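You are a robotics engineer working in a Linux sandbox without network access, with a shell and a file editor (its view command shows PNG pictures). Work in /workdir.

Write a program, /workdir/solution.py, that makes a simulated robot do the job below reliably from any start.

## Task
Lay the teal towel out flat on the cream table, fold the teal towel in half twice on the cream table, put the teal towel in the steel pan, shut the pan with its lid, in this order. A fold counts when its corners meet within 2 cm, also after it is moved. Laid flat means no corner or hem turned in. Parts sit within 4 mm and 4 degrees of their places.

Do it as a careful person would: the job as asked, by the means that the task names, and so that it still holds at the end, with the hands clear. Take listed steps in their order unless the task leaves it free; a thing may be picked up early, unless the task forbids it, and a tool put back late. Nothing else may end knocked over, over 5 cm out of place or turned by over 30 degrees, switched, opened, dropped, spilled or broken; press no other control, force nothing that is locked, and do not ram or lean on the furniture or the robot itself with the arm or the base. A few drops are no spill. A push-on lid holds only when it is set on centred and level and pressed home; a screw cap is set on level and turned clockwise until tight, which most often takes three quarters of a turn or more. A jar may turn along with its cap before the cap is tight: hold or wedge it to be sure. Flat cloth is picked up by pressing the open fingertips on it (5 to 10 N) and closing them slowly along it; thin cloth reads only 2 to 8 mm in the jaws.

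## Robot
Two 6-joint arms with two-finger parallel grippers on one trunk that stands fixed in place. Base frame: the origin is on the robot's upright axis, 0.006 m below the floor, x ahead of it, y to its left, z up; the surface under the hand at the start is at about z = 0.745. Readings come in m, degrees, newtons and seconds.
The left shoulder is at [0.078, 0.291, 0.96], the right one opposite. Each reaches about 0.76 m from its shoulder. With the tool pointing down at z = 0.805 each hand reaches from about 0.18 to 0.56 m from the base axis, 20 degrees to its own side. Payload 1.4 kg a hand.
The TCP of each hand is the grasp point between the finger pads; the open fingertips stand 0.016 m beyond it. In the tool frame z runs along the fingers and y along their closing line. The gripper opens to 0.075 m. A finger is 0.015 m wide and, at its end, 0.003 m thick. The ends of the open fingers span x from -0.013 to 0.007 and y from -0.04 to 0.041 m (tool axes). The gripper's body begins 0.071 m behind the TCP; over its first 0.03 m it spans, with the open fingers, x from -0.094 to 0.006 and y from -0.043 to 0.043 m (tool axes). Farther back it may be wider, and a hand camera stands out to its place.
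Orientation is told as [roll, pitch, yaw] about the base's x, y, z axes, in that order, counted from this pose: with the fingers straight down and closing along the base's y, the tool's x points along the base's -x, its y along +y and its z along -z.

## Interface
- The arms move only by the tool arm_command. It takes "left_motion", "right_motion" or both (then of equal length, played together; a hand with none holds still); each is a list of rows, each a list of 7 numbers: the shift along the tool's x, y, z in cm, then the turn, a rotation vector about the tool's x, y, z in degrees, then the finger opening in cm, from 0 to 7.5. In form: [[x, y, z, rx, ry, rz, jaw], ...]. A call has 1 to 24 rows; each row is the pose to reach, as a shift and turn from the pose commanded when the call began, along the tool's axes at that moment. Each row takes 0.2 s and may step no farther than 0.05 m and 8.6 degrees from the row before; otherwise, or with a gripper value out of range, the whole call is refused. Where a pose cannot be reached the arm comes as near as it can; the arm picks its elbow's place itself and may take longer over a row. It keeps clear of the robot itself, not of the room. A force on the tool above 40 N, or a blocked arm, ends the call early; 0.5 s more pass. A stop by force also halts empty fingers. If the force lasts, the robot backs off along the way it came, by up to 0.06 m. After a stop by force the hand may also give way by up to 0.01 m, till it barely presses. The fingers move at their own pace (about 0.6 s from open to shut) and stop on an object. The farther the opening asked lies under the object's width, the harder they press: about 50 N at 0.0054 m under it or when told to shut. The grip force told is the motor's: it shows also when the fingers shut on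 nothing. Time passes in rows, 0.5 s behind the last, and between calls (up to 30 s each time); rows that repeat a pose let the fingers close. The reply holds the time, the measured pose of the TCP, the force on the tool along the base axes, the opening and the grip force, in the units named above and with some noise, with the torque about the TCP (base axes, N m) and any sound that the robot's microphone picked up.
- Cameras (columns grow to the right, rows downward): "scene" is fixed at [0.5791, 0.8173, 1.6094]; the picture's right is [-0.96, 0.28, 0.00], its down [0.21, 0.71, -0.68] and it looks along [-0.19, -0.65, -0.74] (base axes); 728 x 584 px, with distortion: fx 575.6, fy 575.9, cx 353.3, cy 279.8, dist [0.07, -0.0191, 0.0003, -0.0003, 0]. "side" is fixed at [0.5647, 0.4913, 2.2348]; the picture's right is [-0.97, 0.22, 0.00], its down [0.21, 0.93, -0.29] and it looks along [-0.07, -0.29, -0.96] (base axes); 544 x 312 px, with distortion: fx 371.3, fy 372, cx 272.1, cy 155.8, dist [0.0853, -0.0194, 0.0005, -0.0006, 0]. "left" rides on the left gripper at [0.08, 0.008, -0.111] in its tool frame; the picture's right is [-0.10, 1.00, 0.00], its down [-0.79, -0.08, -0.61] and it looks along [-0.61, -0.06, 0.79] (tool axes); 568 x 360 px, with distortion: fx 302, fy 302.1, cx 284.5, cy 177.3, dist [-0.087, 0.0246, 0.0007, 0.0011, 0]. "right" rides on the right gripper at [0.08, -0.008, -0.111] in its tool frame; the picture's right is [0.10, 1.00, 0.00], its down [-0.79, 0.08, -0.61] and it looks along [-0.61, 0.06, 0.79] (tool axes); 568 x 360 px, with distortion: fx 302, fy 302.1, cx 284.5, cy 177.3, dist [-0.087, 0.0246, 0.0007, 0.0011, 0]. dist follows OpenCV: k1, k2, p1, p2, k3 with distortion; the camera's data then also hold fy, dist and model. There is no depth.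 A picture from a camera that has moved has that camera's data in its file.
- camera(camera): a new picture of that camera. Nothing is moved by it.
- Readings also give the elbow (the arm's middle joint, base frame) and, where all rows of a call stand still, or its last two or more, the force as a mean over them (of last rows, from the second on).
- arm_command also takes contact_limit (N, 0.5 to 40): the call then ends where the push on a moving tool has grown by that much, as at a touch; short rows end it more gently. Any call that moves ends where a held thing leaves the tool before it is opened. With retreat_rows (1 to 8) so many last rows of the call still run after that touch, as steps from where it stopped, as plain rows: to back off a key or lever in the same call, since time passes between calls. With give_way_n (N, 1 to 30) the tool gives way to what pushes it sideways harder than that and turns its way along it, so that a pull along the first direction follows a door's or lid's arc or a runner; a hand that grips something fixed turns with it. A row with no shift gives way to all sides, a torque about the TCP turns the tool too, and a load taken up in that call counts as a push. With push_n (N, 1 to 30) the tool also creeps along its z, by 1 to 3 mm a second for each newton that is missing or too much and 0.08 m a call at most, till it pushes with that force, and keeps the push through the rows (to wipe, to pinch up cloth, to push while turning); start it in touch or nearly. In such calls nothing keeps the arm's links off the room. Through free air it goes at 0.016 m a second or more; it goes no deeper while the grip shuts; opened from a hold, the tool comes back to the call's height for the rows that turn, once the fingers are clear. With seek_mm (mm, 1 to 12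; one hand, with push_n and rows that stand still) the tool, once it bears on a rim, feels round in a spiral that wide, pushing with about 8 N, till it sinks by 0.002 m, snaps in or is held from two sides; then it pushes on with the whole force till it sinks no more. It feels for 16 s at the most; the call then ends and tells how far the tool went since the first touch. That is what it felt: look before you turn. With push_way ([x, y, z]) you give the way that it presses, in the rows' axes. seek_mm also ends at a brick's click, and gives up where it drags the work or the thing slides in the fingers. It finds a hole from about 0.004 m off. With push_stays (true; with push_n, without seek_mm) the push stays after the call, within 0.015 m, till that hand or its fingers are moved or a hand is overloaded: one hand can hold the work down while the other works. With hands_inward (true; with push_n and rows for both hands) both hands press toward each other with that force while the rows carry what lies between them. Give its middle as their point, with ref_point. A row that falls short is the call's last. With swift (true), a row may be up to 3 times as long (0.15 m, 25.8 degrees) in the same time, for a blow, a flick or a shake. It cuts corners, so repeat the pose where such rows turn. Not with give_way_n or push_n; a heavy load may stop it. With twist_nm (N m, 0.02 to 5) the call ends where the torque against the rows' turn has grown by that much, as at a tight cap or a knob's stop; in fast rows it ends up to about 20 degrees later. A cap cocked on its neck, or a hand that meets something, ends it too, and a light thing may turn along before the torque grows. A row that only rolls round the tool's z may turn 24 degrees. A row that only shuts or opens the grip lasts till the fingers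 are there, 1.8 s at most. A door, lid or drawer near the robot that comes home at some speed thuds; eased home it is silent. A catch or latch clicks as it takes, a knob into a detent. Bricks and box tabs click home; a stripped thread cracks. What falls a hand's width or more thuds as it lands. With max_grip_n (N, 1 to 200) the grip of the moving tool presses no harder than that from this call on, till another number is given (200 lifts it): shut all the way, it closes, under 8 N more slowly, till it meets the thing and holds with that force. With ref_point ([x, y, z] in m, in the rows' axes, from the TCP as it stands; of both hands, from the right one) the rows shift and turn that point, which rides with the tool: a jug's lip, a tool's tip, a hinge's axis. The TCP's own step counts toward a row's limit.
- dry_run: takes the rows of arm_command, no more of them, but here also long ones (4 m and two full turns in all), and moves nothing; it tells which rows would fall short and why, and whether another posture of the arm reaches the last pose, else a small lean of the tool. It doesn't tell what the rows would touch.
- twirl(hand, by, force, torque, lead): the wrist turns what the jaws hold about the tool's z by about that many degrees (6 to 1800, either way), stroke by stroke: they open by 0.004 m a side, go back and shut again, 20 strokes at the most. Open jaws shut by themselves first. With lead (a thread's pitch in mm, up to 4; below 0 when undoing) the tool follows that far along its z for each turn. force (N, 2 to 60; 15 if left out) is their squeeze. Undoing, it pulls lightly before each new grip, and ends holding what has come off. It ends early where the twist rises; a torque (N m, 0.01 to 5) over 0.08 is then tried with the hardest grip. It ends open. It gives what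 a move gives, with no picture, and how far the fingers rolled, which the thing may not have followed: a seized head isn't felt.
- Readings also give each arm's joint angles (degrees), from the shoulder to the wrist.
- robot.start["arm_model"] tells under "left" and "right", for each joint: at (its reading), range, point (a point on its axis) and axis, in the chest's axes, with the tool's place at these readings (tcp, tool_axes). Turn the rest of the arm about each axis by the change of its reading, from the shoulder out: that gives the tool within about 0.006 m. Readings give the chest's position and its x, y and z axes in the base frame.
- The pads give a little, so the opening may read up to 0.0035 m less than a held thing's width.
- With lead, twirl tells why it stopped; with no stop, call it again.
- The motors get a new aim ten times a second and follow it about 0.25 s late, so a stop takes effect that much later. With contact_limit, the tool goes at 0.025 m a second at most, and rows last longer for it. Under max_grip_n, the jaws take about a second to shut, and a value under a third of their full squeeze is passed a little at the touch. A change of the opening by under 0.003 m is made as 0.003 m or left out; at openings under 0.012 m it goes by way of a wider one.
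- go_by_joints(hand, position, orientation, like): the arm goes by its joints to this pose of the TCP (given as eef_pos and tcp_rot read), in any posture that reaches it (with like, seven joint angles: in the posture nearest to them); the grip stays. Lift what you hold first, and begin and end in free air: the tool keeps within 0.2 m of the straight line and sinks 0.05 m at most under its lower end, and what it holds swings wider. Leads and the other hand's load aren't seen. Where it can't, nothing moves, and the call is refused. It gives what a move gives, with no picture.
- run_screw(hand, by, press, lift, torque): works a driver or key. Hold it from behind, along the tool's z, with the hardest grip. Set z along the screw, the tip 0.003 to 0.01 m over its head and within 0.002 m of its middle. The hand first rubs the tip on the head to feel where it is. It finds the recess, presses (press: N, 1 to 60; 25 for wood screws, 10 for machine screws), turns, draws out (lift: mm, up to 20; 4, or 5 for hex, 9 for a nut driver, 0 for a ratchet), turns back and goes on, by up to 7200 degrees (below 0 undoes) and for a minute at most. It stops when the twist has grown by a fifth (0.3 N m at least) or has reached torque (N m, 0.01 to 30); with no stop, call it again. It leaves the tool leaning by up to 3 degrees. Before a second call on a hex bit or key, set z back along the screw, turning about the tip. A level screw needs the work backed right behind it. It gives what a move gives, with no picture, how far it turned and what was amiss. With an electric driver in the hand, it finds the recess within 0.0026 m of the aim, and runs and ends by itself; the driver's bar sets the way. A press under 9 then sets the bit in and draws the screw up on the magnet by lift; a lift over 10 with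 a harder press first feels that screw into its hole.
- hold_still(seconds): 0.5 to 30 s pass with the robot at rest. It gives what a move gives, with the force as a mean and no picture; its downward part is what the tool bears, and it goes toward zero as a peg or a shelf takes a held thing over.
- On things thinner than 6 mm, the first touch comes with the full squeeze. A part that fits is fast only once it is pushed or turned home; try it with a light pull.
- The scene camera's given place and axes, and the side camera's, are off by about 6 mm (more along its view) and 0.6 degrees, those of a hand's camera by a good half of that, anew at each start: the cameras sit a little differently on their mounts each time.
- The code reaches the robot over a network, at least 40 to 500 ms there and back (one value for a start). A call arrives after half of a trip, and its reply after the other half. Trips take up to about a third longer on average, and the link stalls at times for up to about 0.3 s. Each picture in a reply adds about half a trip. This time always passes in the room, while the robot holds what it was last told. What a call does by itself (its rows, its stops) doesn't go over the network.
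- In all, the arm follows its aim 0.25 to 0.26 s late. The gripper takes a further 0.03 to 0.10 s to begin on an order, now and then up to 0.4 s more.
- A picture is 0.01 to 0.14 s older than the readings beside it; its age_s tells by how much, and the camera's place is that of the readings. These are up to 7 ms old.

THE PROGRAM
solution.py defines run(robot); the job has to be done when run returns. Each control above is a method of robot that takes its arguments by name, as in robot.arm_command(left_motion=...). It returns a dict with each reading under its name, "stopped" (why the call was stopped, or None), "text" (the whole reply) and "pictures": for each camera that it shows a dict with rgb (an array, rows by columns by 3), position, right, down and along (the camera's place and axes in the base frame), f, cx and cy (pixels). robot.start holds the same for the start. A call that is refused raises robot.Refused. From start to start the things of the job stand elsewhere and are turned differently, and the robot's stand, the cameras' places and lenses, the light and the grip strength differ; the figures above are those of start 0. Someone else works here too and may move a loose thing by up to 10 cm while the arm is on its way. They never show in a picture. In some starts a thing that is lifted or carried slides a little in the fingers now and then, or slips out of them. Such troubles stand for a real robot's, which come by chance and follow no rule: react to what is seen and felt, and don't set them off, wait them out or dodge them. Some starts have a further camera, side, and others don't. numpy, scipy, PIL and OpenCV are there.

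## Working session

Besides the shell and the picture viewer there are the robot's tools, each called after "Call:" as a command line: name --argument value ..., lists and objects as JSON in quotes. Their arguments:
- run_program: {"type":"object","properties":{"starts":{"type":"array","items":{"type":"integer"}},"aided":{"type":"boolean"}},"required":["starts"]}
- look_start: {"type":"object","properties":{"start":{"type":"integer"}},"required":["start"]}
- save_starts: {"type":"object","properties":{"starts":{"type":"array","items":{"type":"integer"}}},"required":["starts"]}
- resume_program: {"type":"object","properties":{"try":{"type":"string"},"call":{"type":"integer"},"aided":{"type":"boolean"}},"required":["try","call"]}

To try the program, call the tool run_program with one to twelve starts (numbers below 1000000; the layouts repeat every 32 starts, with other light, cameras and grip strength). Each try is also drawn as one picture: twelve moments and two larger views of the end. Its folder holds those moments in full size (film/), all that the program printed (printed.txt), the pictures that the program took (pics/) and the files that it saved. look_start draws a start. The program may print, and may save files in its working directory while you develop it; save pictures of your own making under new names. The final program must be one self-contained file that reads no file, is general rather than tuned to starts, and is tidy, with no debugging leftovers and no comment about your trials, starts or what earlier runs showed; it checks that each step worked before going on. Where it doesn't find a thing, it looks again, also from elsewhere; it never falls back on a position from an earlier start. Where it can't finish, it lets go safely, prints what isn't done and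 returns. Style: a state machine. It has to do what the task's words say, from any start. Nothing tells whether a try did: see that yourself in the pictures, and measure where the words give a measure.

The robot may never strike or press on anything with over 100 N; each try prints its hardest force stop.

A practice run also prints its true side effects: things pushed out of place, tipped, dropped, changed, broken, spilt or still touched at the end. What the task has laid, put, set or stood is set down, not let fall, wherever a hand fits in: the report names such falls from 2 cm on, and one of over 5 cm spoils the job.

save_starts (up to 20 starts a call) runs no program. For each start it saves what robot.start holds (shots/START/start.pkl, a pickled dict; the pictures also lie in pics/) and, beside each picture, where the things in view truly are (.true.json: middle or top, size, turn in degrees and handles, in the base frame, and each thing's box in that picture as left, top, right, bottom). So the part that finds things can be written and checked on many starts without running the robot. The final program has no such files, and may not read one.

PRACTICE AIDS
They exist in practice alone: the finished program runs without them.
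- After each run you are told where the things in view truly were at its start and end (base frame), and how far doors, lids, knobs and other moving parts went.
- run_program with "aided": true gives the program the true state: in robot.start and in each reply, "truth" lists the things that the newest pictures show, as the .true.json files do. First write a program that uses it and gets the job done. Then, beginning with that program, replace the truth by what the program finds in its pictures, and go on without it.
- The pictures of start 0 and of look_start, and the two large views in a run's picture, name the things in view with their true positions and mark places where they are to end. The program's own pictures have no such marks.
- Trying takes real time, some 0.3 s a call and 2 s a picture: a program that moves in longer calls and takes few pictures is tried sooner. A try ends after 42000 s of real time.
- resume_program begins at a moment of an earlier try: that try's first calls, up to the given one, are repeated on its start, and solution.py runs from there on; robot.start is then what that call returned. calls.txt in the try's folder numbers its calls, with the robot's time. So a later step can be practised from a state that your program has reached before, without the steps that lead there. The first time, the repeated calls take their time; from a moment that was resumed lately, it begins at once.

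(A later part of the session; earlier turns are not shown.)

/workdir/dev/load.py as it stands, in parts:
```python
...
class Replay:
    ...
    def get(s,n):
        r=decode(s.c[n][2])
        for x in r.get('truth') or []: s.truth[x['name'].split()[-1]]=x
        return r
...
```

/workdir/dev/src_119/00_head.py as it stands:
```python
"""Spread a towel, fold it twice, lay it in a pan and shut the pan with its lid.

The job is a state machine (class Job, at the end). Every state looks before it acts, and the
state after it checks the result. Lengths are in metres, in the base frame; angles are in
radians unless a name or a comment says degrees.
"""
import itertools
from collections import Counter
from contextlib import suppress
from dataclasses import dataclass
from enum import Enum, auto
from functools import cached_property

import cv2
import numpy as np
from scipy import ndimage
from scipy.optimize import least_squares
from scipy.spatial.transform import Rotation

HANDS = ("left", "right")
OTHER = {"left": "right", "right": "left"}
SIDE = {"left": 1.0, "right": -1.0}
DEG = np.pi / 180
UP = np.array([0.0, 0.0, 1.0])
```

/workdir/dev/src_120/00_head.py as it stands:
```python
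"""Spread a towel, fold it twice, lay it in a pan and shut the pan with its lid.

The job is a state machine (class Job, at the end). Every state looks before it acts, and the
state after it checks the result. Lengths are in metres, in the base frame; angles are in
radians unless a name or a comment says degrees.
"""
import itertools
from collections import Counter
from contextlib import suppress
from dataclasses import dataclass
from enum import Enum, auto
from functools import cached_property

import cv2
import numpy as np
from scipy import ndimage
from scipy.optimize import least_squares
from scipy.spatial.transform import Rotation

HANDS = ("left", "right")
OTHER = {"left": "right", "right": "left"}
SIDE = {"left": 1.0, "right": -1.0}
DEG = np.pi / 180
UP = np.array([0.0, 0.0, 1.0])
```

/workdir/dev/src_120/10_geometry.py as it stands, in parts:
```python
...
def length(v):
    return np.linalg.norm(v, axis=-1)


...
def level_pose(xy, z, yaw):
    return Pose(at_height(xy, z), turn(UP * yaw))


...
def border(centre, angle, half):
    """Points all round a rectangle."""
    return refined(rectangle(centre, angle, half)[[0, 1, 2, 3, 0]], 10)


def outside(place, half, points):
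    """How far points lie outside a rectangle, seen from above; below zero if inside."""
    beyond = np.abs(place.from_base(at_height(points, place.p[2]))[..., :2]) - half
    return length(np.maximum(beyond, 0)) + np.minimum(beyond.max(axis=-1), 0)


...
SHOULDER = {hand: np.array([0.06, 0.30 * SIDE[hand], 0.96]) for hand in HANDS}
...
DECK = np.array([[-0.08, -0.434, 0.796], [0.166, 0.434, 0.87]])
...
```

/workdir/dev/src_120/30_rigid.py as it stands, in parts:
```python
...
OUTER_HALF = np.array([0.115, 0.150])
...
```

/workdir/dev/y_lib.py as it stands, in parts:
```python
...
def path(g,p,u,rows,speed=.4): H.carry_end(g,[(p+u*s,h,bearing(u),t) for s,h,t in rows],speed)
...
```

```bash
cd /workdir && cat src/60_world.py; cat dev/job.py dev/var.py dev/snap.sh
```

```text
# ---------------------------------------------------------------- what is known of the table

class Scene:
    """The table, the lid and the pan, and the looks that keep their places up to date."""

    SURE, LIKELY = 0.7, 0.5

    def __init__(self, body):
        self.body = body
        self.table_z = 0.74
        self.places = {}
        self.table = None

    def clear_view(self, points):
        """Draw the arms in so that the scene camera sees these points."""
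        camera = self.body.lenses["scene"].told.p
        goals = {}
        for hand in HANDS:
            def cost(swing):
                balls = arm_balls(hand, rest_posture(hand, swing))
                gaps = segment_distance(balls[:, None, :3], points[None], camera) - balls[:, 3:]
                return np.mean(gaps.min(axis=0) < 0.02) + 0.03 * abs(swing - 15 * DEG)

            goals[hand] = rest_posture(hand, min(np.arange(-30, 121, 15) * DEG, key=cost))
        self.body.travel(goals, JAW_OPEN)

    def sighting(self, hand, target, axes, distance):
        """The pose from which the hand's camera has the target between the open fingertips."""
        lens = self.body.calibration.mount(hand).p
        return Pose(target - axes @ (lens + distance * unit(np.array([0.008, 0, FINGERTIP]) - lens)), axes)

    def viewpoints(self, hand, target, distances):
        """Postures in free air from which a hand sees the target."""
        slants = np.array([-24, -12, 0, 12, 24]) * DEG
        poses = (self.sighting(hand, target, turn([aside, -ahead, 0]) @ tool_axes(yaw * DEG), distance)
                 for yaw, ahead, aside, distance in itertools.product(range(-140, 141, 20), slants, slants, distances))
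        postures = (posture_for(hand, pose) for pose in poses
                    if pose.p[2] > self.table_z + 0.13 and pose.p[0] < 0.62 and self.body.reaches(hand, pose, 7 * DEG))
        return [posture for posture in postures if posture[2] < 132 * DEG]

    def view(self, hand, target, distance, slant=0.0):
        """A picture of a place on the table from above; slant is the level part of the unit vector to the camera."""
        body, target, other = self.body, at_height(target, self.table_z), OTHER[hand]
        options = [q for q in self.viewpoints(hand, target, (distance, 1.25 * distance)) if body.has_room(hand, forward(hand, q)[0])]
        now = {name: body.posture(name) for name in HANDS}

        def crowded(posture):
            return arms_gap({**now, hand: posture}) < 0.05

        def cost(posture):
            sight = (forward(hand, posture)[0] @ body.calibration.mount(hand)).p - target
            return (length(unit(sight)[:2] - slant) + length(sight) + 0.12 * length(posture - now[hand])
                    + max(0.0, abs(posture[4]) - 20 * DEG) + (2 if body.holds(other) else 0.25) * crowded(posture))

        if options:
            best = min(options, key=cost)
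            if crowded(best) and not body.holds(other):
                body.travel({other: rest_posture(other, 15 * DEG)})
            body.travel({hand: best}, JAW_OPEN)
        return body.look(hand)

    def low_view(self, hand, target, out):
        """A picture of an edge of the towel from the side out, as flat as there is room for; None if there is none."""
        body, target = self.body, at_height(target, self.table_z)
        for lean, distance in itertools.product((28, 22, 16, 10), (0.225, 0.26)):
            pose = self.sighting(hand, target, tool_axes(bearing(-out), lean * DEG), distance)
            way = [pose.shifted(UP * 0.08), pose]
            if self.gap_to_things(pose, JAW_OPEN) > 0.015 and all(body.reaches(hand, p) and body.has_room(hand, p) for p in way):
                for step in way:
                    body.go_to(hand, step, JAW_OPEN)
                picture = body.look(hand)
                body.go_to(hand, way[0])
                return self.without_walls(picture)
        return None

    def close_view(self, hand, target, slant=0.0):
        return self.without_walls(self.view(hand, target, 0.29, slant))

    def without_walls(self, picture):
        """Mask the walls of the pan, which mirror the towel."""
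        before, picture.hidden = picture.hidden, np.zeros_like(picture.hidden)
        for wall in SOLIDS["pan"]:
            picture.hide_hull(self.places["pan"].to_base(box_corners(wall + [[-0.003], [0.003]])))
        picture.towel[picture.hidden > 0] = 0
        picture.hidden |= before
        return picture

    def gap_to_things(self, pose, jaw, names=("lid", "pan")):
        """How far a hand at this pose is from the lid and from the pan."""
        balls = np.vstack([HAND_BALLS[:2] + [0, side * jaw / 2, 0, -0.004] for side in (1, -1)] + [HAND_BALLS[2:]])
        return min((box_gap(place.from_base(pose.to_base(balls[:, :3])), balls[:, 3], box)
                    for name, place in self.places.items() if name in names for box in SOLIDS[name]), default=np.inf)

    def room_at(self, points, names=("lid", "pan")):
        """How far each point is from the table's edge, the lid and the pan."""
        to_things = [outside(self.places[name], OUTER_HALF, points) for name in names]
        return np.min([-outside(self.table, TABLE_HALF, points), *to_things], axis=0)

    def handy_spot(self, spot, reaches, clear_of=("lid", "pan")):
        """A place near that spot on the table, clear of the robot and within these distances of its shoulders."""
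        grid = plan_grid(spot, 0, 0.2, 0.01).reshape(-1, 2)
        lacks = [length(grid - SHOULDER[hand][:2]) - reach for hand, reach in reaches.items()]
        lacks += [2 * (0.05 - self.room_at(grid, clear_of)), 2 * (0.27 - grid[:, 0])]
        return grid[(length(grid - spot[:2]) + 3 * np.maximum(lacks, 0).sum(axis=0)).argmin()]

    def floor(self, spot):
        """The height of what a towel lies on there."""
        return self.table_z + SOLIDS["lid"][0, 1, 2] * (outside(self.places["lid"], OUTER_HALF, spot) < 0)

    def tour(self, hand, targets):
        """Pictures of each target from postures as unlike as can be."""
        chosen = []
        away = rest_posture(OTHER[hand], 70 * DEG)
        for target, count in targets:
            options = [q for q in self.viewpoints(hand, target, (0.36, 0.46, 0.6))
                       if arms_gap({hand: q, OTHER[hand]: away}) > 0.04]
            for _ in range(count if options else 0):
                chosen.append(max(options, key=lambda q: min([length((q - c) * [1, 1, 1, 1, 1.5, 1]) for c in chosen] + [2])
                                  - 3 * length(forward(hand, q)[0].p - target)))
        pictures = []
        while chosen:
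            chosen.sort(key=lambda q: -np.abs(q - self.body.posture(hand)).max())
            try:
                self.body.travel({hand: chosen.pop(), OTHER[hand]: away}, JAW_OPEN)
            except StepFailed:
                self.body.draw_in(hand)
            pictures.append(self.body.look(hand))
        return pictures

    def search(self):
        """Find the lid and the pan roughly, anywhere on the table."""
        area = at_height(plan_grid((0.42, 0), 0, 0.6, 0.1)[:, 3:10].reshape(-1, 2), self.table_z)
        self.clear_view(area)
        found = {}
        pictures = [self.body.look("scene")]
        for swing in (-35, 0, 35, 70, None):
            for picture, name in itertools.product(pictures, FRAMES):
                score, place = search_frame(picture, name, self.table_z,
                                            avoid=found["lid"][1] if name == "pan" and "lid" in found else None)
                if score > found.get(name, (0.45,))[0]:
                    found[name] = (score, place)
            if swing is None or len(found) == 2 and min(score for score, _ in found.values()) > 0.55:
                break
            self.body.travel({hand: rest_posture(hand, swing * DEG) for hand in HANDS})
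            pictures = [self.body.look(hand) for hand in HANDS]
        if len(found) < 2:
            raise StepFailed("the lid or the pan wasn't found")
        self.places = {name: place for name, (_, place) in found.items()}

    def calibrate(self):
        """Look at the lid and the pan with every camera, and fit one true frame to it all."""
        self.search()
        pictures = [self.body.look("scene")]
        for hand in HANDS:
            near, far = sorted((place.p for place in self.places.values()), key=lambda p: length(p - SHOULDER[hand]))
            pictures += self.tour(hand, [(far, 3), (near, 4)])
        self.fit_to(pictures)
        self.table = find_table(pictures, self.places)

    def camera_fixes(self, name, pictures, known, doubt):
        """Place a thing by the first of the known cameras that sees it well, and then all cameras by the thing."""
        showing = [p for p in pictures if p.name == "scene" or length(p.project(self.places[name].p) - p.middle) < 150]
        for picture in sorted(showing, key=lambda p: length((p.camera.p - self.places[name].p)[:2])):
            if picture.name in known and self.locate(name, [picture]):
                break
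        return [fix_camera(p, name, self.places[name], doubt if p.name in known else 8) for p in showing]

    def fit_to(self, pictures):
        """First by the lid, which is hard to mistake, then by both things."""
        fixes, misfits = [], []
        for names, doubt in ((["lid"], 8), (FRAMES, 4), (FRAMES, 1.5)):
            known = {fix.picture.name for fix in fixes} | {"scene"}
            fixes = [fix for name in names for fix in self.camera_fixes(name, pictures, known, doubt) if fix]
            if fixes:
                self.places, misfits = self.body.calibration.fit(fixes, self.places, pictures)
                self.table_z = self.places["lid"].p[2]
        agreeing = Counter(fix.picture.name for fix, misfit in zip(fixes, misfits) if misfit < 5)
        if min(agreeing[hand] for hand in HANDS) < 2:
            raise StepFailed("the cameras don't agree")

    def nearer_hand(self, point):
        return min(HANDS, key=lambda hand: length((point[:2] - SHOULDER[hand][:2])))

    def locate(self, name, pictures):
        """Bring a thing's place up to date; False if the pictures don't show it near its last place."""
        known = self.places[name]
        place, share = refine_place(pictures, name, known)
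        if share < self.SURE or length(place.p - known.p) > 0.01:
            other = next(self.places[key] for key in FRAMES if key != name)
            for picture in pictures:
                score, rough = search_frame(picture, name, self.table_z, known.p, 0.36, avoid=other)
                if rough is not None:
                    anew, agreeing = refine_place(pictures, name, rough, (9, 5, 3))
                    if agreeing > share + (-0.05 if score > 0.62 else 0.1):
                        place, share = anew, agreeing
        if share > self.LIKELY:
            self.places[name] = place
        return share > self.LIKELY

    def has_moved(self, name):
        """Whether the scene camera shows a thing at another place than its last."""
        known = self.places[name]
        self.locate(name, [self.body.look("scene")])
        if length(self.places[name].p - known.p) < 0.015 and abs(wrap(self.places[name].yaw - known.yaw, np.pi)) < 4 * DEG:
            self.places[name] = known
        return self.places[name] is not known

    def find(self, name):
        """Look at a thing from close by and, if it isn't there, search for it."""
        for distance in (0.4, 0.55, 0.45):
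            centre = self.places[name].p
            if self.locate(name, [self.view(self.nearer_hand(centre), centre, distance)]):
                return self.places[name]
            if distance > 0.5:
                self.search()
        raise StepFailed(f"the {name} wasn't found")

    def showing_towel(self, pictures):
        """These pictures and, until one shows the towel, more: of the inside of the pan, then of the rest of the table."""
        for spot in [self.places["pan"].p, *(np.array([0.4, y]) for y in (0.0, -0.3, 0.3, -0.55, 0.55))]:
            with suppress(StepFailed):
                Outline(pictures, self.table_z, self.table.p, 0.65)
                break
            pictures = pictures + [self.view(self.nearer_hand(spot), spot, 0.45)]
        return pictures

    def survey(self, pictures, height, centre, beside):
        """The towel's outline, with further looks at the parts that these pictures don't show."""
        for _ in range(4):
            outline = Outline(pictures, self.table_z + height, centre, 0.65, True, beside)
            if len(outline.cut_off) < 12:
                break
            spot = outline.cut_off[length(outline.cut_off - outline.cells.mean(axis=0)).argmax()]
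            pictures = pictures + [self.view(self.nearer_hand(spot), spot, 0.38)]
        return outline

    def overview(self, centre):
        """A picture of the table with the arms out of the way; things that were moved are found anew."""
        around = plan_grid(centre, 0, 0.28, 0.07).reshape(-1, 2)
        rims = [border(place.p, place.yaw, OUTER_HALF)[::5] for place in self.places.values()]
        self.clear_view(at_height(np.vstack([around] + rims), self.table_z))
        picture = self.body.look("scene")
        for name in FRAMES:
            if not self.locate(name, [picture]):
                centre = self.places[name].p
                self.locate(name, [self.view(self.nearer_hand(centre), centre, 0.45)])
        for wall in SOLIDS["pan"]:
            picture.hide_hull(self.places["pan"].to_base(box_corners(wall)))
        return picture

# ======== job harness
import io as _io
JOB=None
def dbg(*a): print('    ',ROBOT.n,*[np.round(x,4).tolist() if isinstance(x,(np.ndarray,float)) else x for x in a])
def mm(v): return np.round(np.asarray(v,float)*1000).astype(int).tolist()
def true_corners(): return np.array(TRUTH['towel']['own_corners']) if 'towel' in TRUTH else np.zeros((4,3))
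def truth_line():
    if 'towel' not in TRUTH: return ''
    c=true_corners()-UP*JOB.scene.table_z;d=length(c[:,None,:2]-c[None,:,:2])
    if d.max()<.08: JOB.z4=c[:,2];k=np.argsort(c[:,2]);return f"GAP {d.max()*1000:.0f} {mm(c[k]-np.r_[c[:,:2].mean(0),0])} at {mm(c[:,:2].mean(0))}"
    if max(d[1,2],d[0,3])<.06: return f"gaps {mm((c[1]-c[2])*np.sign(c[1,2]-c[2,2]))} {mm((c[0]-c[3])*np.sign(c[0,2]-c[3,2]))} at {mm(c[[1,0]])}"
    return f"open {TRUTH['towel']['lies_open']} {mm(c)}"
def err(name,place):
    if name not in TRUTH: return f"{name} {mm(place.p)} {place.yaw/DEG:.1f}"
    T=TRUTH[name];c=np.array(T.get('centre') or T['top']);h={'lid':.02,'pan':.03,'table':0}[name]
    return f"{name} err {mm(place.to_base([0,0,h])-c)} {wrap(place.yaw/DEG-T['yaw']-90*(name=='table'),180):.1f}"
def dbg_lid(tag,place,share,guess): dbg(tag,err('lid',place),f"tilt {np.arccos(min(1,place.axes[2,2]))/DEG:.1f}/{TRUTH.get('lid',{}).get('tilt')} share {share:.2f} z {mm(place.p[2]-JOB.scene.table_z)} guess",err('lid',guess))
def dbg_shape(s): dbg('shape',mm(s.centre),f'yaw {s.yaw/DEG:.0f} area {s.outline.area:.3f}','size',mm(s.size),'w',mm(s.widths),'l',mm(s.lengths),'ang',[round(a/DEG) for a in s.angles.values()],'rag',mm(s.raggedness),'|',truth_line())
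def dbg_end(tag,grip,place):
    o=f"o{JOB.body.opening(grip.hand)*1000:.1f}"
    if 'towel' not in TRUTH: return dbg(tag,o)
    ROBOT.camera(camera=grip.hand);c=place.from_base(true_corners())*[1,grip.end,1];c=c[np.argsort(c[:,2])];d=c-np.r_[c[:,:2].mean(0),0]
    dbg(tag,o,f"GAP {spread(d[:,:2])*1000:.0f}",mm(d),*([mm(place.from_base(np.array(TRUTH['towel']['corners']))*[1,grip.end,1]),mm(TRUTH['towel']['top_z']-place.p[2])] if tag=='off' else []))
def dbg_final():
    if 'lid' in TRUTH: L,P=TRUTH['lid'],TRUTH['pan'];dbg('LID',mm(np.array(L['centre'])-P['centre']),wrap(L['yaw']-P['yaw'],180),'tilt',L['tilt'],truth_line())
class _P(_pk.Pickler):
    def persistent_id(s,o):
        if o is ROBOT: return 'ROBOT'
        if isinstance(o,type) and globals().get(o.__name__) is o and o.__module__==Job.__module__: return o.__name__
class _U(_pk.Unpickler):
    def persistent_load(s,k): return globals()[k]
def snapshot(job):
    import zlib
    for p in job.body.lenses.values(): p.rgb=p.hidden=None
    f=_io.BytesIO();o=job.shape and job.shape.outline
    if o: keep=o.grid,o.mask;o.grid=o.mask=None
    _P(f).dump(job)
    if o: o.grid,o.mask=keep
    with open('snaps.pkl','ab') as g: _pk.dump((ROBOT.n,zlib.compress(f.getvalue())),g)
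def _wrap(name):
    fn=getattr(Job,name)
    def go(self):
        if name in globals().get('STOP_AT',()) or ROBOT.t>globals().get('MAX_T',1500): print(ROBOT.n,'stop at',name);snapshot(self);return State.DONE
        snapshot(self);print(ROBOT.n,f't{ROBOT.t:.0f}',name.upper(),[round(self.body.opening(h)*1000,1) for h in HANDS if self.body.jaw[h]<.002] or '')
        try: nxt=fn(self)
        except StepFailed as e:
            print('   FAILED at',ROBOT.n,' < '.join(f'{f.name}:{f.lineno}' for f in _tb.extract_tb(e.__traceback__)[:0:-1]));raise
        if 'after' in globals(): nxt=after(self,name,nxt)
        if name=='calibrate': dbg(*[err(n,p) for n,p in self.scene.places.items()],err('table',self.scene.table))
        if name=='clear_site': dbg('site',mm(self.site.p[:2]),round(self.site.yaw/DEG),'lid gap',mm(outside(self.site,TOWEL_HALF,border(self.scene.places['lid'].p,self.scene.places['lid'].yaw,OUTER_HALF)).min()))
        if name in('grab','take_tail','take_flap','take_hem','unfold') and 'towel' in TRUTH:
            ROBOT.camera(camera='scene');dbg('held',*[(h[0],int(length(true_corners()-self.body.tip(h)).argmin()),mm(length(true_corners()-self.body.tip(h)).min())) for h in HANDS if self.body.holds(h)])
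        return nxt
    setattr(Job,name,go)
_loc=Scene.locate
def _locate(self,name,pictures):
    old=self.places[name];ok=_loc(self,name,pictures);share=refine_place(pictures,name,self.places[name],(2,))[1];moved=length(old.p-self.places[name].p)
    if self.table is None: return ok
    if not ok or share<.7 or moved>.008 or pictures[0].name!='scene': dbg('locate',pictures[0].name,ok,f'{share:.2f} moved',mm(moved),err(name,self.places[name]))
    return ok
Scene.locate=_locate
@logged
def run(robot):
    global JOB
    for s in State:
        if hasattr(Job,s.name.lower()): _wrap(s.name.lower())
    if 'SNAP' in globals():
        import zlib
        JOB=_U(_io.BytesIO(zlib.decompress(SNAP))).load();JOB.body.wait(.5)
        if 'tweak' in globals(): tweak(JOB)
    else: JOB=Job(robot)
    JOB.run()

def dbg_rel(tag,v,seat):
    if 'lid' not in TRUTH: return dbg(tag,v)
    ROBOT.camera(camera='right');L,P=TRUTH['lid'],TRUTH['pan'];d=np.array(L['centre'])-P['centre']
    dbg(tag,v,f"{mm(d@seat.axes)} {wrap(L['yaw']-P['yaw'],180):.0f} t{L['tilt']}")

def dbg_held(hand,out):
    if 'towel' not in TRUTH: return dbg('held2',JOB.body.opening(hand))
    c=true_corners()-JOB.body.tip(hand);ax=JOB.body.pose(hand).axes;k=np.argsort(length(c))
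    if length(c[k[2]])>.1: k=k[:2];JOB.two=k[np.argsort(-c[k]@ax[:,2])]
    dbg('held2',f"o{JOB.body.opening(hand)*1000:.1f}",mm(-c[JOB.two]@ax))


def dbg_pair(corner,out,side,a,low):
    t=''
    if 'towel' in TRUTH:
        c=true_corners();c=c[np.argsort(length(c[:,:2]-corner))[:2]];c=c[np.argsort(c[:,2])][:,:2]-corner;t=mm(np.c_[c@side,c@out])
    dbg('pair',mm(a),low if low is None else mm(low),t)
def dbg_stack(v,shape,end,notch,low,crease):
    t=''
    if 'towel' in TRUTH:
        c=true_corners();c=c[np.argsort(c[:,2])][:,:2];d=c-c[:2].mean(0);t=f"true {mm(spread(c))} {mm(np.c_[d@shape.across,end*d@shape.along])}"
    dbg('stack',f"{mm(v)}n{mm(notch)}l{'-' if low is None else mm(low)}c{mm(crease)}",t)

def VARIANT(k=1): return round(abs(ROBOT.start['left_eef_pos'][0])*1e4)//k%2
MAX_T=2400
def after(job,name,nxt):
    global MAX_T
    if name=='fold_once' and ROBOT.t<2200: MAX_T=max(MAX_T,ROBOT.t+450)
    if nxt is State.FETCH_LID and not job.stowed and ROBOT.t<2400: MAX_T=max(MAX_T,ROBOT.t+300)
    if nxt is State.GRAB and ROBOT.t>2050: MAX_T=0
    return nxt
#!/bin/bash
# snap.sh RUN CALL : embed the job's state at that call
python3 - "$@" <<'P' > /workdir/dev/snap.py
import sys,pickle
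f=open('/workdir/runs/%s/snaps.pkl'%sys.argv[1].replace('_','_start'),'rb');got=None
while True:
    try:n,b=pickle.load(f)
    except EOFError:break
    if n==int(sys.argv[2]):got=b
assert got
print('SNAP=',repr(got))
P
```

```bash
cd /workdir && grep -n "DECK\|MAST\|OUTER_HALF =\|SOLIDS\b.*=" src/00_head.py src/10_geometry.py src/30_rigid.py | head -20; cat > dev/t127.py <<'E'
exec(open('/workdir/dev/load.py').read())
import glob,json,os
rows=[]
for d in sorted(glob.glob('/workdir/shots/*'),key=lambda d:int(os.path.basename(d)) if os.path.basename(d).isdigit() else -1):
    s=os.path.basename(d)
    if not s.isdigit(): continue
    T={}
    for f in glob.glob(d+'/pics/*.true.json')+glob.glob(d+'/*.true.json'):
        j=json.load(open(f))
        for t in (j if isinstance(j,list) else j.get('things',j)):
            if isinstance(t,dict): T[t['name']]=t
    P=[t for n,t in T.items() if 'pan' in n and 'lid' not in n]
    if not P: print(s,'no pan',list(T));continue
    P=P[0];c=np.array(P['centre'])
    rim=border(c,P['yaw']*DEG,OUTER_HALF)
    box=level_pose(DECK.mean(0),0,0)
    gap=outside(box,np.ptp(DECK,axis=0)[:2]/2,rim).min()
    rows.append((int(s),int(s)%32,round(gap*1000),round(length(c[:2]-SHOULDER['right'][:2])*1000),np.round(c*1000).tolist(),P['yaw']))
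print(len(rows))
for r in sorted(rows,key=lambda r:r[2])[:14]: print(r)
print()
for r in sorted(rows,key=lambda r:-r[3])[:14]: print(r)
E
python3 dev/t127.py 2>&1 | tail -40
```

```text
src/10_geometry.py:133:DECK = np.array([[-0.08, -0.434, 0.796], [0.166, 0.434, 0.87]])
src/10_geometry.py:134:MAST = np.array([[-0.03, -0.03, 0.88], [0.03, 0.03, 1.45]])
src/30_rigid.py:22:OUTER_HALF = np.array([0.115, 0.150])
src/30_rigid.py:25:SOLIDS = {"lid": np.array([[[-0.115, -0.150, 0], [0.115, 0.150, 0.01]], [[-0.014, -0.014, 0], [0.014, 0.014, 0.04]]]),
114
(9, 9, -50, 251, [95.0, -549.0, 762.0], -156.0)
(73, 9, -50, 251, [95.0, -549.0, 769.0], -156.0)
(105, 9, -50, 251, [95.0, -549.0, 766.0], -156.0)
(137, 9, -50, 251, [95.0, -549.0, 762.0], -156.0)
(219, 27, 19, 320, [300.0, -512.0, 778.0], 180.0)
(52, 20, 27, 316, [246.0, -555.0, 777.0], 136.0)
(212, 20, 27, 316, [246.0, -555.0, 777.0], 136.0)
(2, 2, 28, 259, [319.0, -289.0, 766.0], -176.0)
(34, 2, 28, 259, [319.0, -289.0, 768.0], -176.0)
(226, 2, 28, 259, [319.0, -289.0, 763.0], -176.0)
(5, 5, 45, 321, [372.0, -375.0, 773.0], -84.0)
(37, 5, 45, 321, [372.0, -375.0, 775.0], -84.0)
(229, 5, 45, 321, [372.0, -375.0, 771.0], -84.0)
(23, 23, 48, 331, [370.0, -416.0, 775.0], -87.0)

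(205, 13, 301, 622, [645.0, -89.0, 768.0], 147.0)
(14, 14, 315, 610, [669.0, -333.0, 773.0], 59.0)
(20, 20, 283, 514, [567.0, -218.0, 765.0], -179.0)
(29, 29, 261, 514, [573.0, -267.0, 761.0], -167.0)
(61, 29, 261, 514, [573.0, -267.0, 763.0], -167.0)
(308, 20, 283, 514, [567.0, -218.0, 766.0], -179.0)
(340, 20, 283, 514, [567.0, -218.0, 768.0], -179.0)
(244, 20, 282, 513, [566.0, -218.0, 768.0], -179.0)
(276, 20, 282, 513, [566.0, -218.0, 763.0], -179.0)
(22, 22, 211, 499, [553.0, -374.0, 770.0], 149.0)
(24, 24, 221, 493, [540.0, -413.0, 762.0], 85.0)
(56, 24, 221, 493, [540.0, -413.0, 775.0], 85.0)
(216, 24, 221, 493, [540.0, -413.0, 778.0], 85.0)
(21, 21, 194, 492, [546.0, -378.0, 775.0], 118.0)
```

```bash
cd /workdir && sed -n '/690 t.*FETCH_LID/,+45p' runs/120_start73/log.txt | cut -c1-200; echo; sed -n '/334 t.*FETCH_LID/,+60p' runs/120_start205/log.txt | cut -c1-200
```

```text
690 t1242 FETCH_LID 
     692 locate left True 0.94 moved 3 lid err [-1, 3, 0] 0.3
     694 locate left True 0.92 moved 4 lid err [3, 1, 0] 0.2
705 t1273 FETCH_LID 
     708 locate right True 0.92 moved 12 lid err [-3, 5, 0] -0.5
708 t1279 SHUT_PAN 
     711 locate right True 0.91 moved 2 pan err [-4, 3, 0] 0.1
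     713 locate right True 0.97 moved 2 pan err [-2, 2, 0] 0.4
     715 locate right True 0.80 moved 3 lid err [-1, 4, 0] -1.0
     722 locate scene False 0.31 moved 0 pan err [-2, 2, 0] 0.4
     737 glass 0.0869 [-19, -35, 50] -17 t0
     743 in_hand lid err [-11, 13, 11] -0.1 tilt 1.1/0 share 0.83 z 71 guess lid err [-1, 3, 17] 5.5
     751 rub -0.0038 [-17, -38, 51] -15 t1
     754 rub -0.0048 [-21, -33, 51] -17 t1
     757 rub -0.0058 [-22, -31, 52] -19 t1
     761 rub -0.0053 [-18, -27, 50] -22 t0
   FAILED at 764 bear_down:1989 < slide_home:2009 < shut:2047 < shut_pan:2566
SHUT_PAN: the lid slipped out of the fingers
764 t1383 RECOVER [0.6]
770 t1394 FREE_LID 
     772 locate right False 0.01 moved 0 lid err [266, 526, -60] 23.0
     782 knob 0.44 [0.0912, -0.5848, 0.8244]
   STOP 791 row 2 (right hand): the force on the tool passed its limit at 49 N (the readings are from
   FAILED at 791 guide:1523 < carry:1502 < take_off:1979 < free_lid:2584
FREE_LID: an arm was held up
791 t1448 RECOVER [34.2]
797 t1460 FREE_LID 
     799 locate right True 0.65 moved 200 lid err [-22, 0, -71] -0.1
799 t1465 FETCH_LID 
     801 locate right False 0.41 moved 0 lid err [-22, 0, -71] -0.1
     802 locate right False 0.41 moved 0 lid err [-22, 0, -71] -0.1
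     817 locate right False 0.00 moved 0 lid err [-24, 0, -71] 0.0
   FAILED at 817 find:1332 < fetch_lid:2550
FETCH_LID: the lid wasn't found
817 t1495 RECOVER 
823 t1510 FREE_LID 
     824 locate right True 0.76 moved 3 lid err [-24, 3, -71] 1.3
824 t1510 FETCH_LID 
     826 locate right False 0.33 moved 0 lid err [-24, 3, -71] 1.3
     827 locate right False 0.33 moved 0 lid err [-24, 3, -71] 1.3
     842 locate right False 0.00 moved 0 lid err [-25, 0, -70] 0.0
   FAILED at 842 find:1332 < fetch_lid:2550
FETCH_LID: the lid wasn't found
842 t1539 RECOVER 
848 t1555 FREE_LID 
     849 locate right True 0.76 moved 4 lid err [-25, 4, -70] 1.4

334 t580 FETCH_LID 
     336 locate left True 0.97 moved 4 lid err [-4, 6, 1] -0.3
     338 locate left True 0.65 moved 3 lid err [-2, 8, 1] -0.7
350 t614 FETCH_LID 
     352 locate left True 0.85 moved 3 lid err [0, -2, 1] 0.2
352 t617 SHUT_PAN 
     355 locate right True 0.90 moved 1 pan err [-2, 1, 1] 0.3
     357 locate right True 1.00 moved 3 pan err [-3, -1, 1] 0.0
     359 locate right True 0.93 moved 10 lid err [-1, 7, 1] 0.2
     382 glass 0.0862 [4, 3, 50] -14 t0
     388 in_hand lid err [-19, -11, 4] 4.7 tilt 1.7/0 share 0.79 z 63 guess lid err [0, 0, 2] 2.1
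     396 rub 0.0016 [13, -6, 50] -4 t2
     399 rub 0.0044 [12, 2, 47] 0 t2
     412 slid 0.004 [21, 1, 47] 0 t2
     426 felt 0.0018 [32, 0, 47] 0 t2
     432 in_hand lid err [-21, 21, 14] 7.7 tilt 1.7/2 share 0.27 z 70 guess lid err [2, 1, 5] 2.6
     440 rub 0.0001 [-2, -17, 47] 1 t2
     443 rub 0.0019 [0, -9, 47] 0 t2
     446 rub 0.0021 [1, -7, 46] 1 t2
     449 rub 0.0029 [1, -5, 46] 0 t2
     462 slid 0.0022 [-3, -36, 47] 1 t2
     475 felt 0.0041 [0, -6, 46] 0 t2
     481 in_hand lid err [-4, 67, 11] -6.0 tilt 5.1/2 share 0.24 z 65 guess lid err [2, 1, -3] 5.1
     489 rub 0.006 [2, -39, 50] 0 t0
     502 slid 0.0092 [12, -2, 47] 0 t2
     516 felt 0.0015 [24, -1, 47] 0 t2
     522 in_hand lid err [52, 92, 14] -6.4 tilt 6.0/2 share 0.08 z 70 guess lid err [8, 0, 4] 4.1
     532 rub 0.0025 [-3, -37, 47] 0 t2
     535 rub 0.0033 [-2, -30, 47] 0 t2
     548 slid 0.0032 [-4, -58, 47] 1 t2
     562 felt 0.004 [0, -20, 47] 0 t2
   FAILED at 567 shut:2055 < shut_pan:2566
SHUT_PAN: the lid didn't sink into the pan
567 t923 RECOVER [30.8]
579 t949 FREE_LID 
     581 locate left True 0.86 moved 3 lid err [-2, -3, 1] 0.4
581 t953 FETCH_LID 
     583 locate left True 0.90 moved 2 lid err [-1, -1, 1] 0.6
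583 t955 SHUT_PAN 
     586 locate right True 0.92 moved 74 pan err [-2, 3, 1] 0.4
586 t963 FETCH_LID 
     588 locate left True 0.87 moved 2 lid err [-3, -2, 1] 0.5
     590 locate left True 0.96 moved 1 lid err [-2, -3, 1] 0.6
601 t988 FETCH_LID 
     603 locate left True 0.84 moved 1 lid err [-1, -1, 1] 0.7
     605 locate left True 0.94 moved 2 lid err [-3, -2, 1] 0.4
616 t1013 FETCH_LID 
     618 locate left True 0.82 moved 5 lid err [-1, 0, 1] 0.6
     620 locate left True 0.92 moved 3 lid err [-3, -3, 1] 0.3
631 t1038 FETCH_LID 
     633 locate left True 0.86 moved 4 lid err [-2, -1, 1] 0.5
     635 locate left True 0.94 moved 3 lid err [-2, -4, 1] 0.4
646 t1063 FETCH_LID 
     648 locate left True 0.84 moved 3 lid err [-2, -1, 1] 0.5
     650 locate left True 0.92 moved 2 lid err [-2, -3, 1] 0.4
661 t1088 FETCH_LID 
     663 locate left True 0.81 moved 5 lid err [-1, -3, 1] 0.4
     665 locate left True 0.94 moved 2 lid err [-3, -4, 1] 0.2
676 t1113 FETCH_LID 
     678 locate left True 0.84 moved 6 lid err [-4, -1, 1] 0.4
     680 locate left True 0.96 moved 3 lid err [-3, -3, 1] 0.3
```

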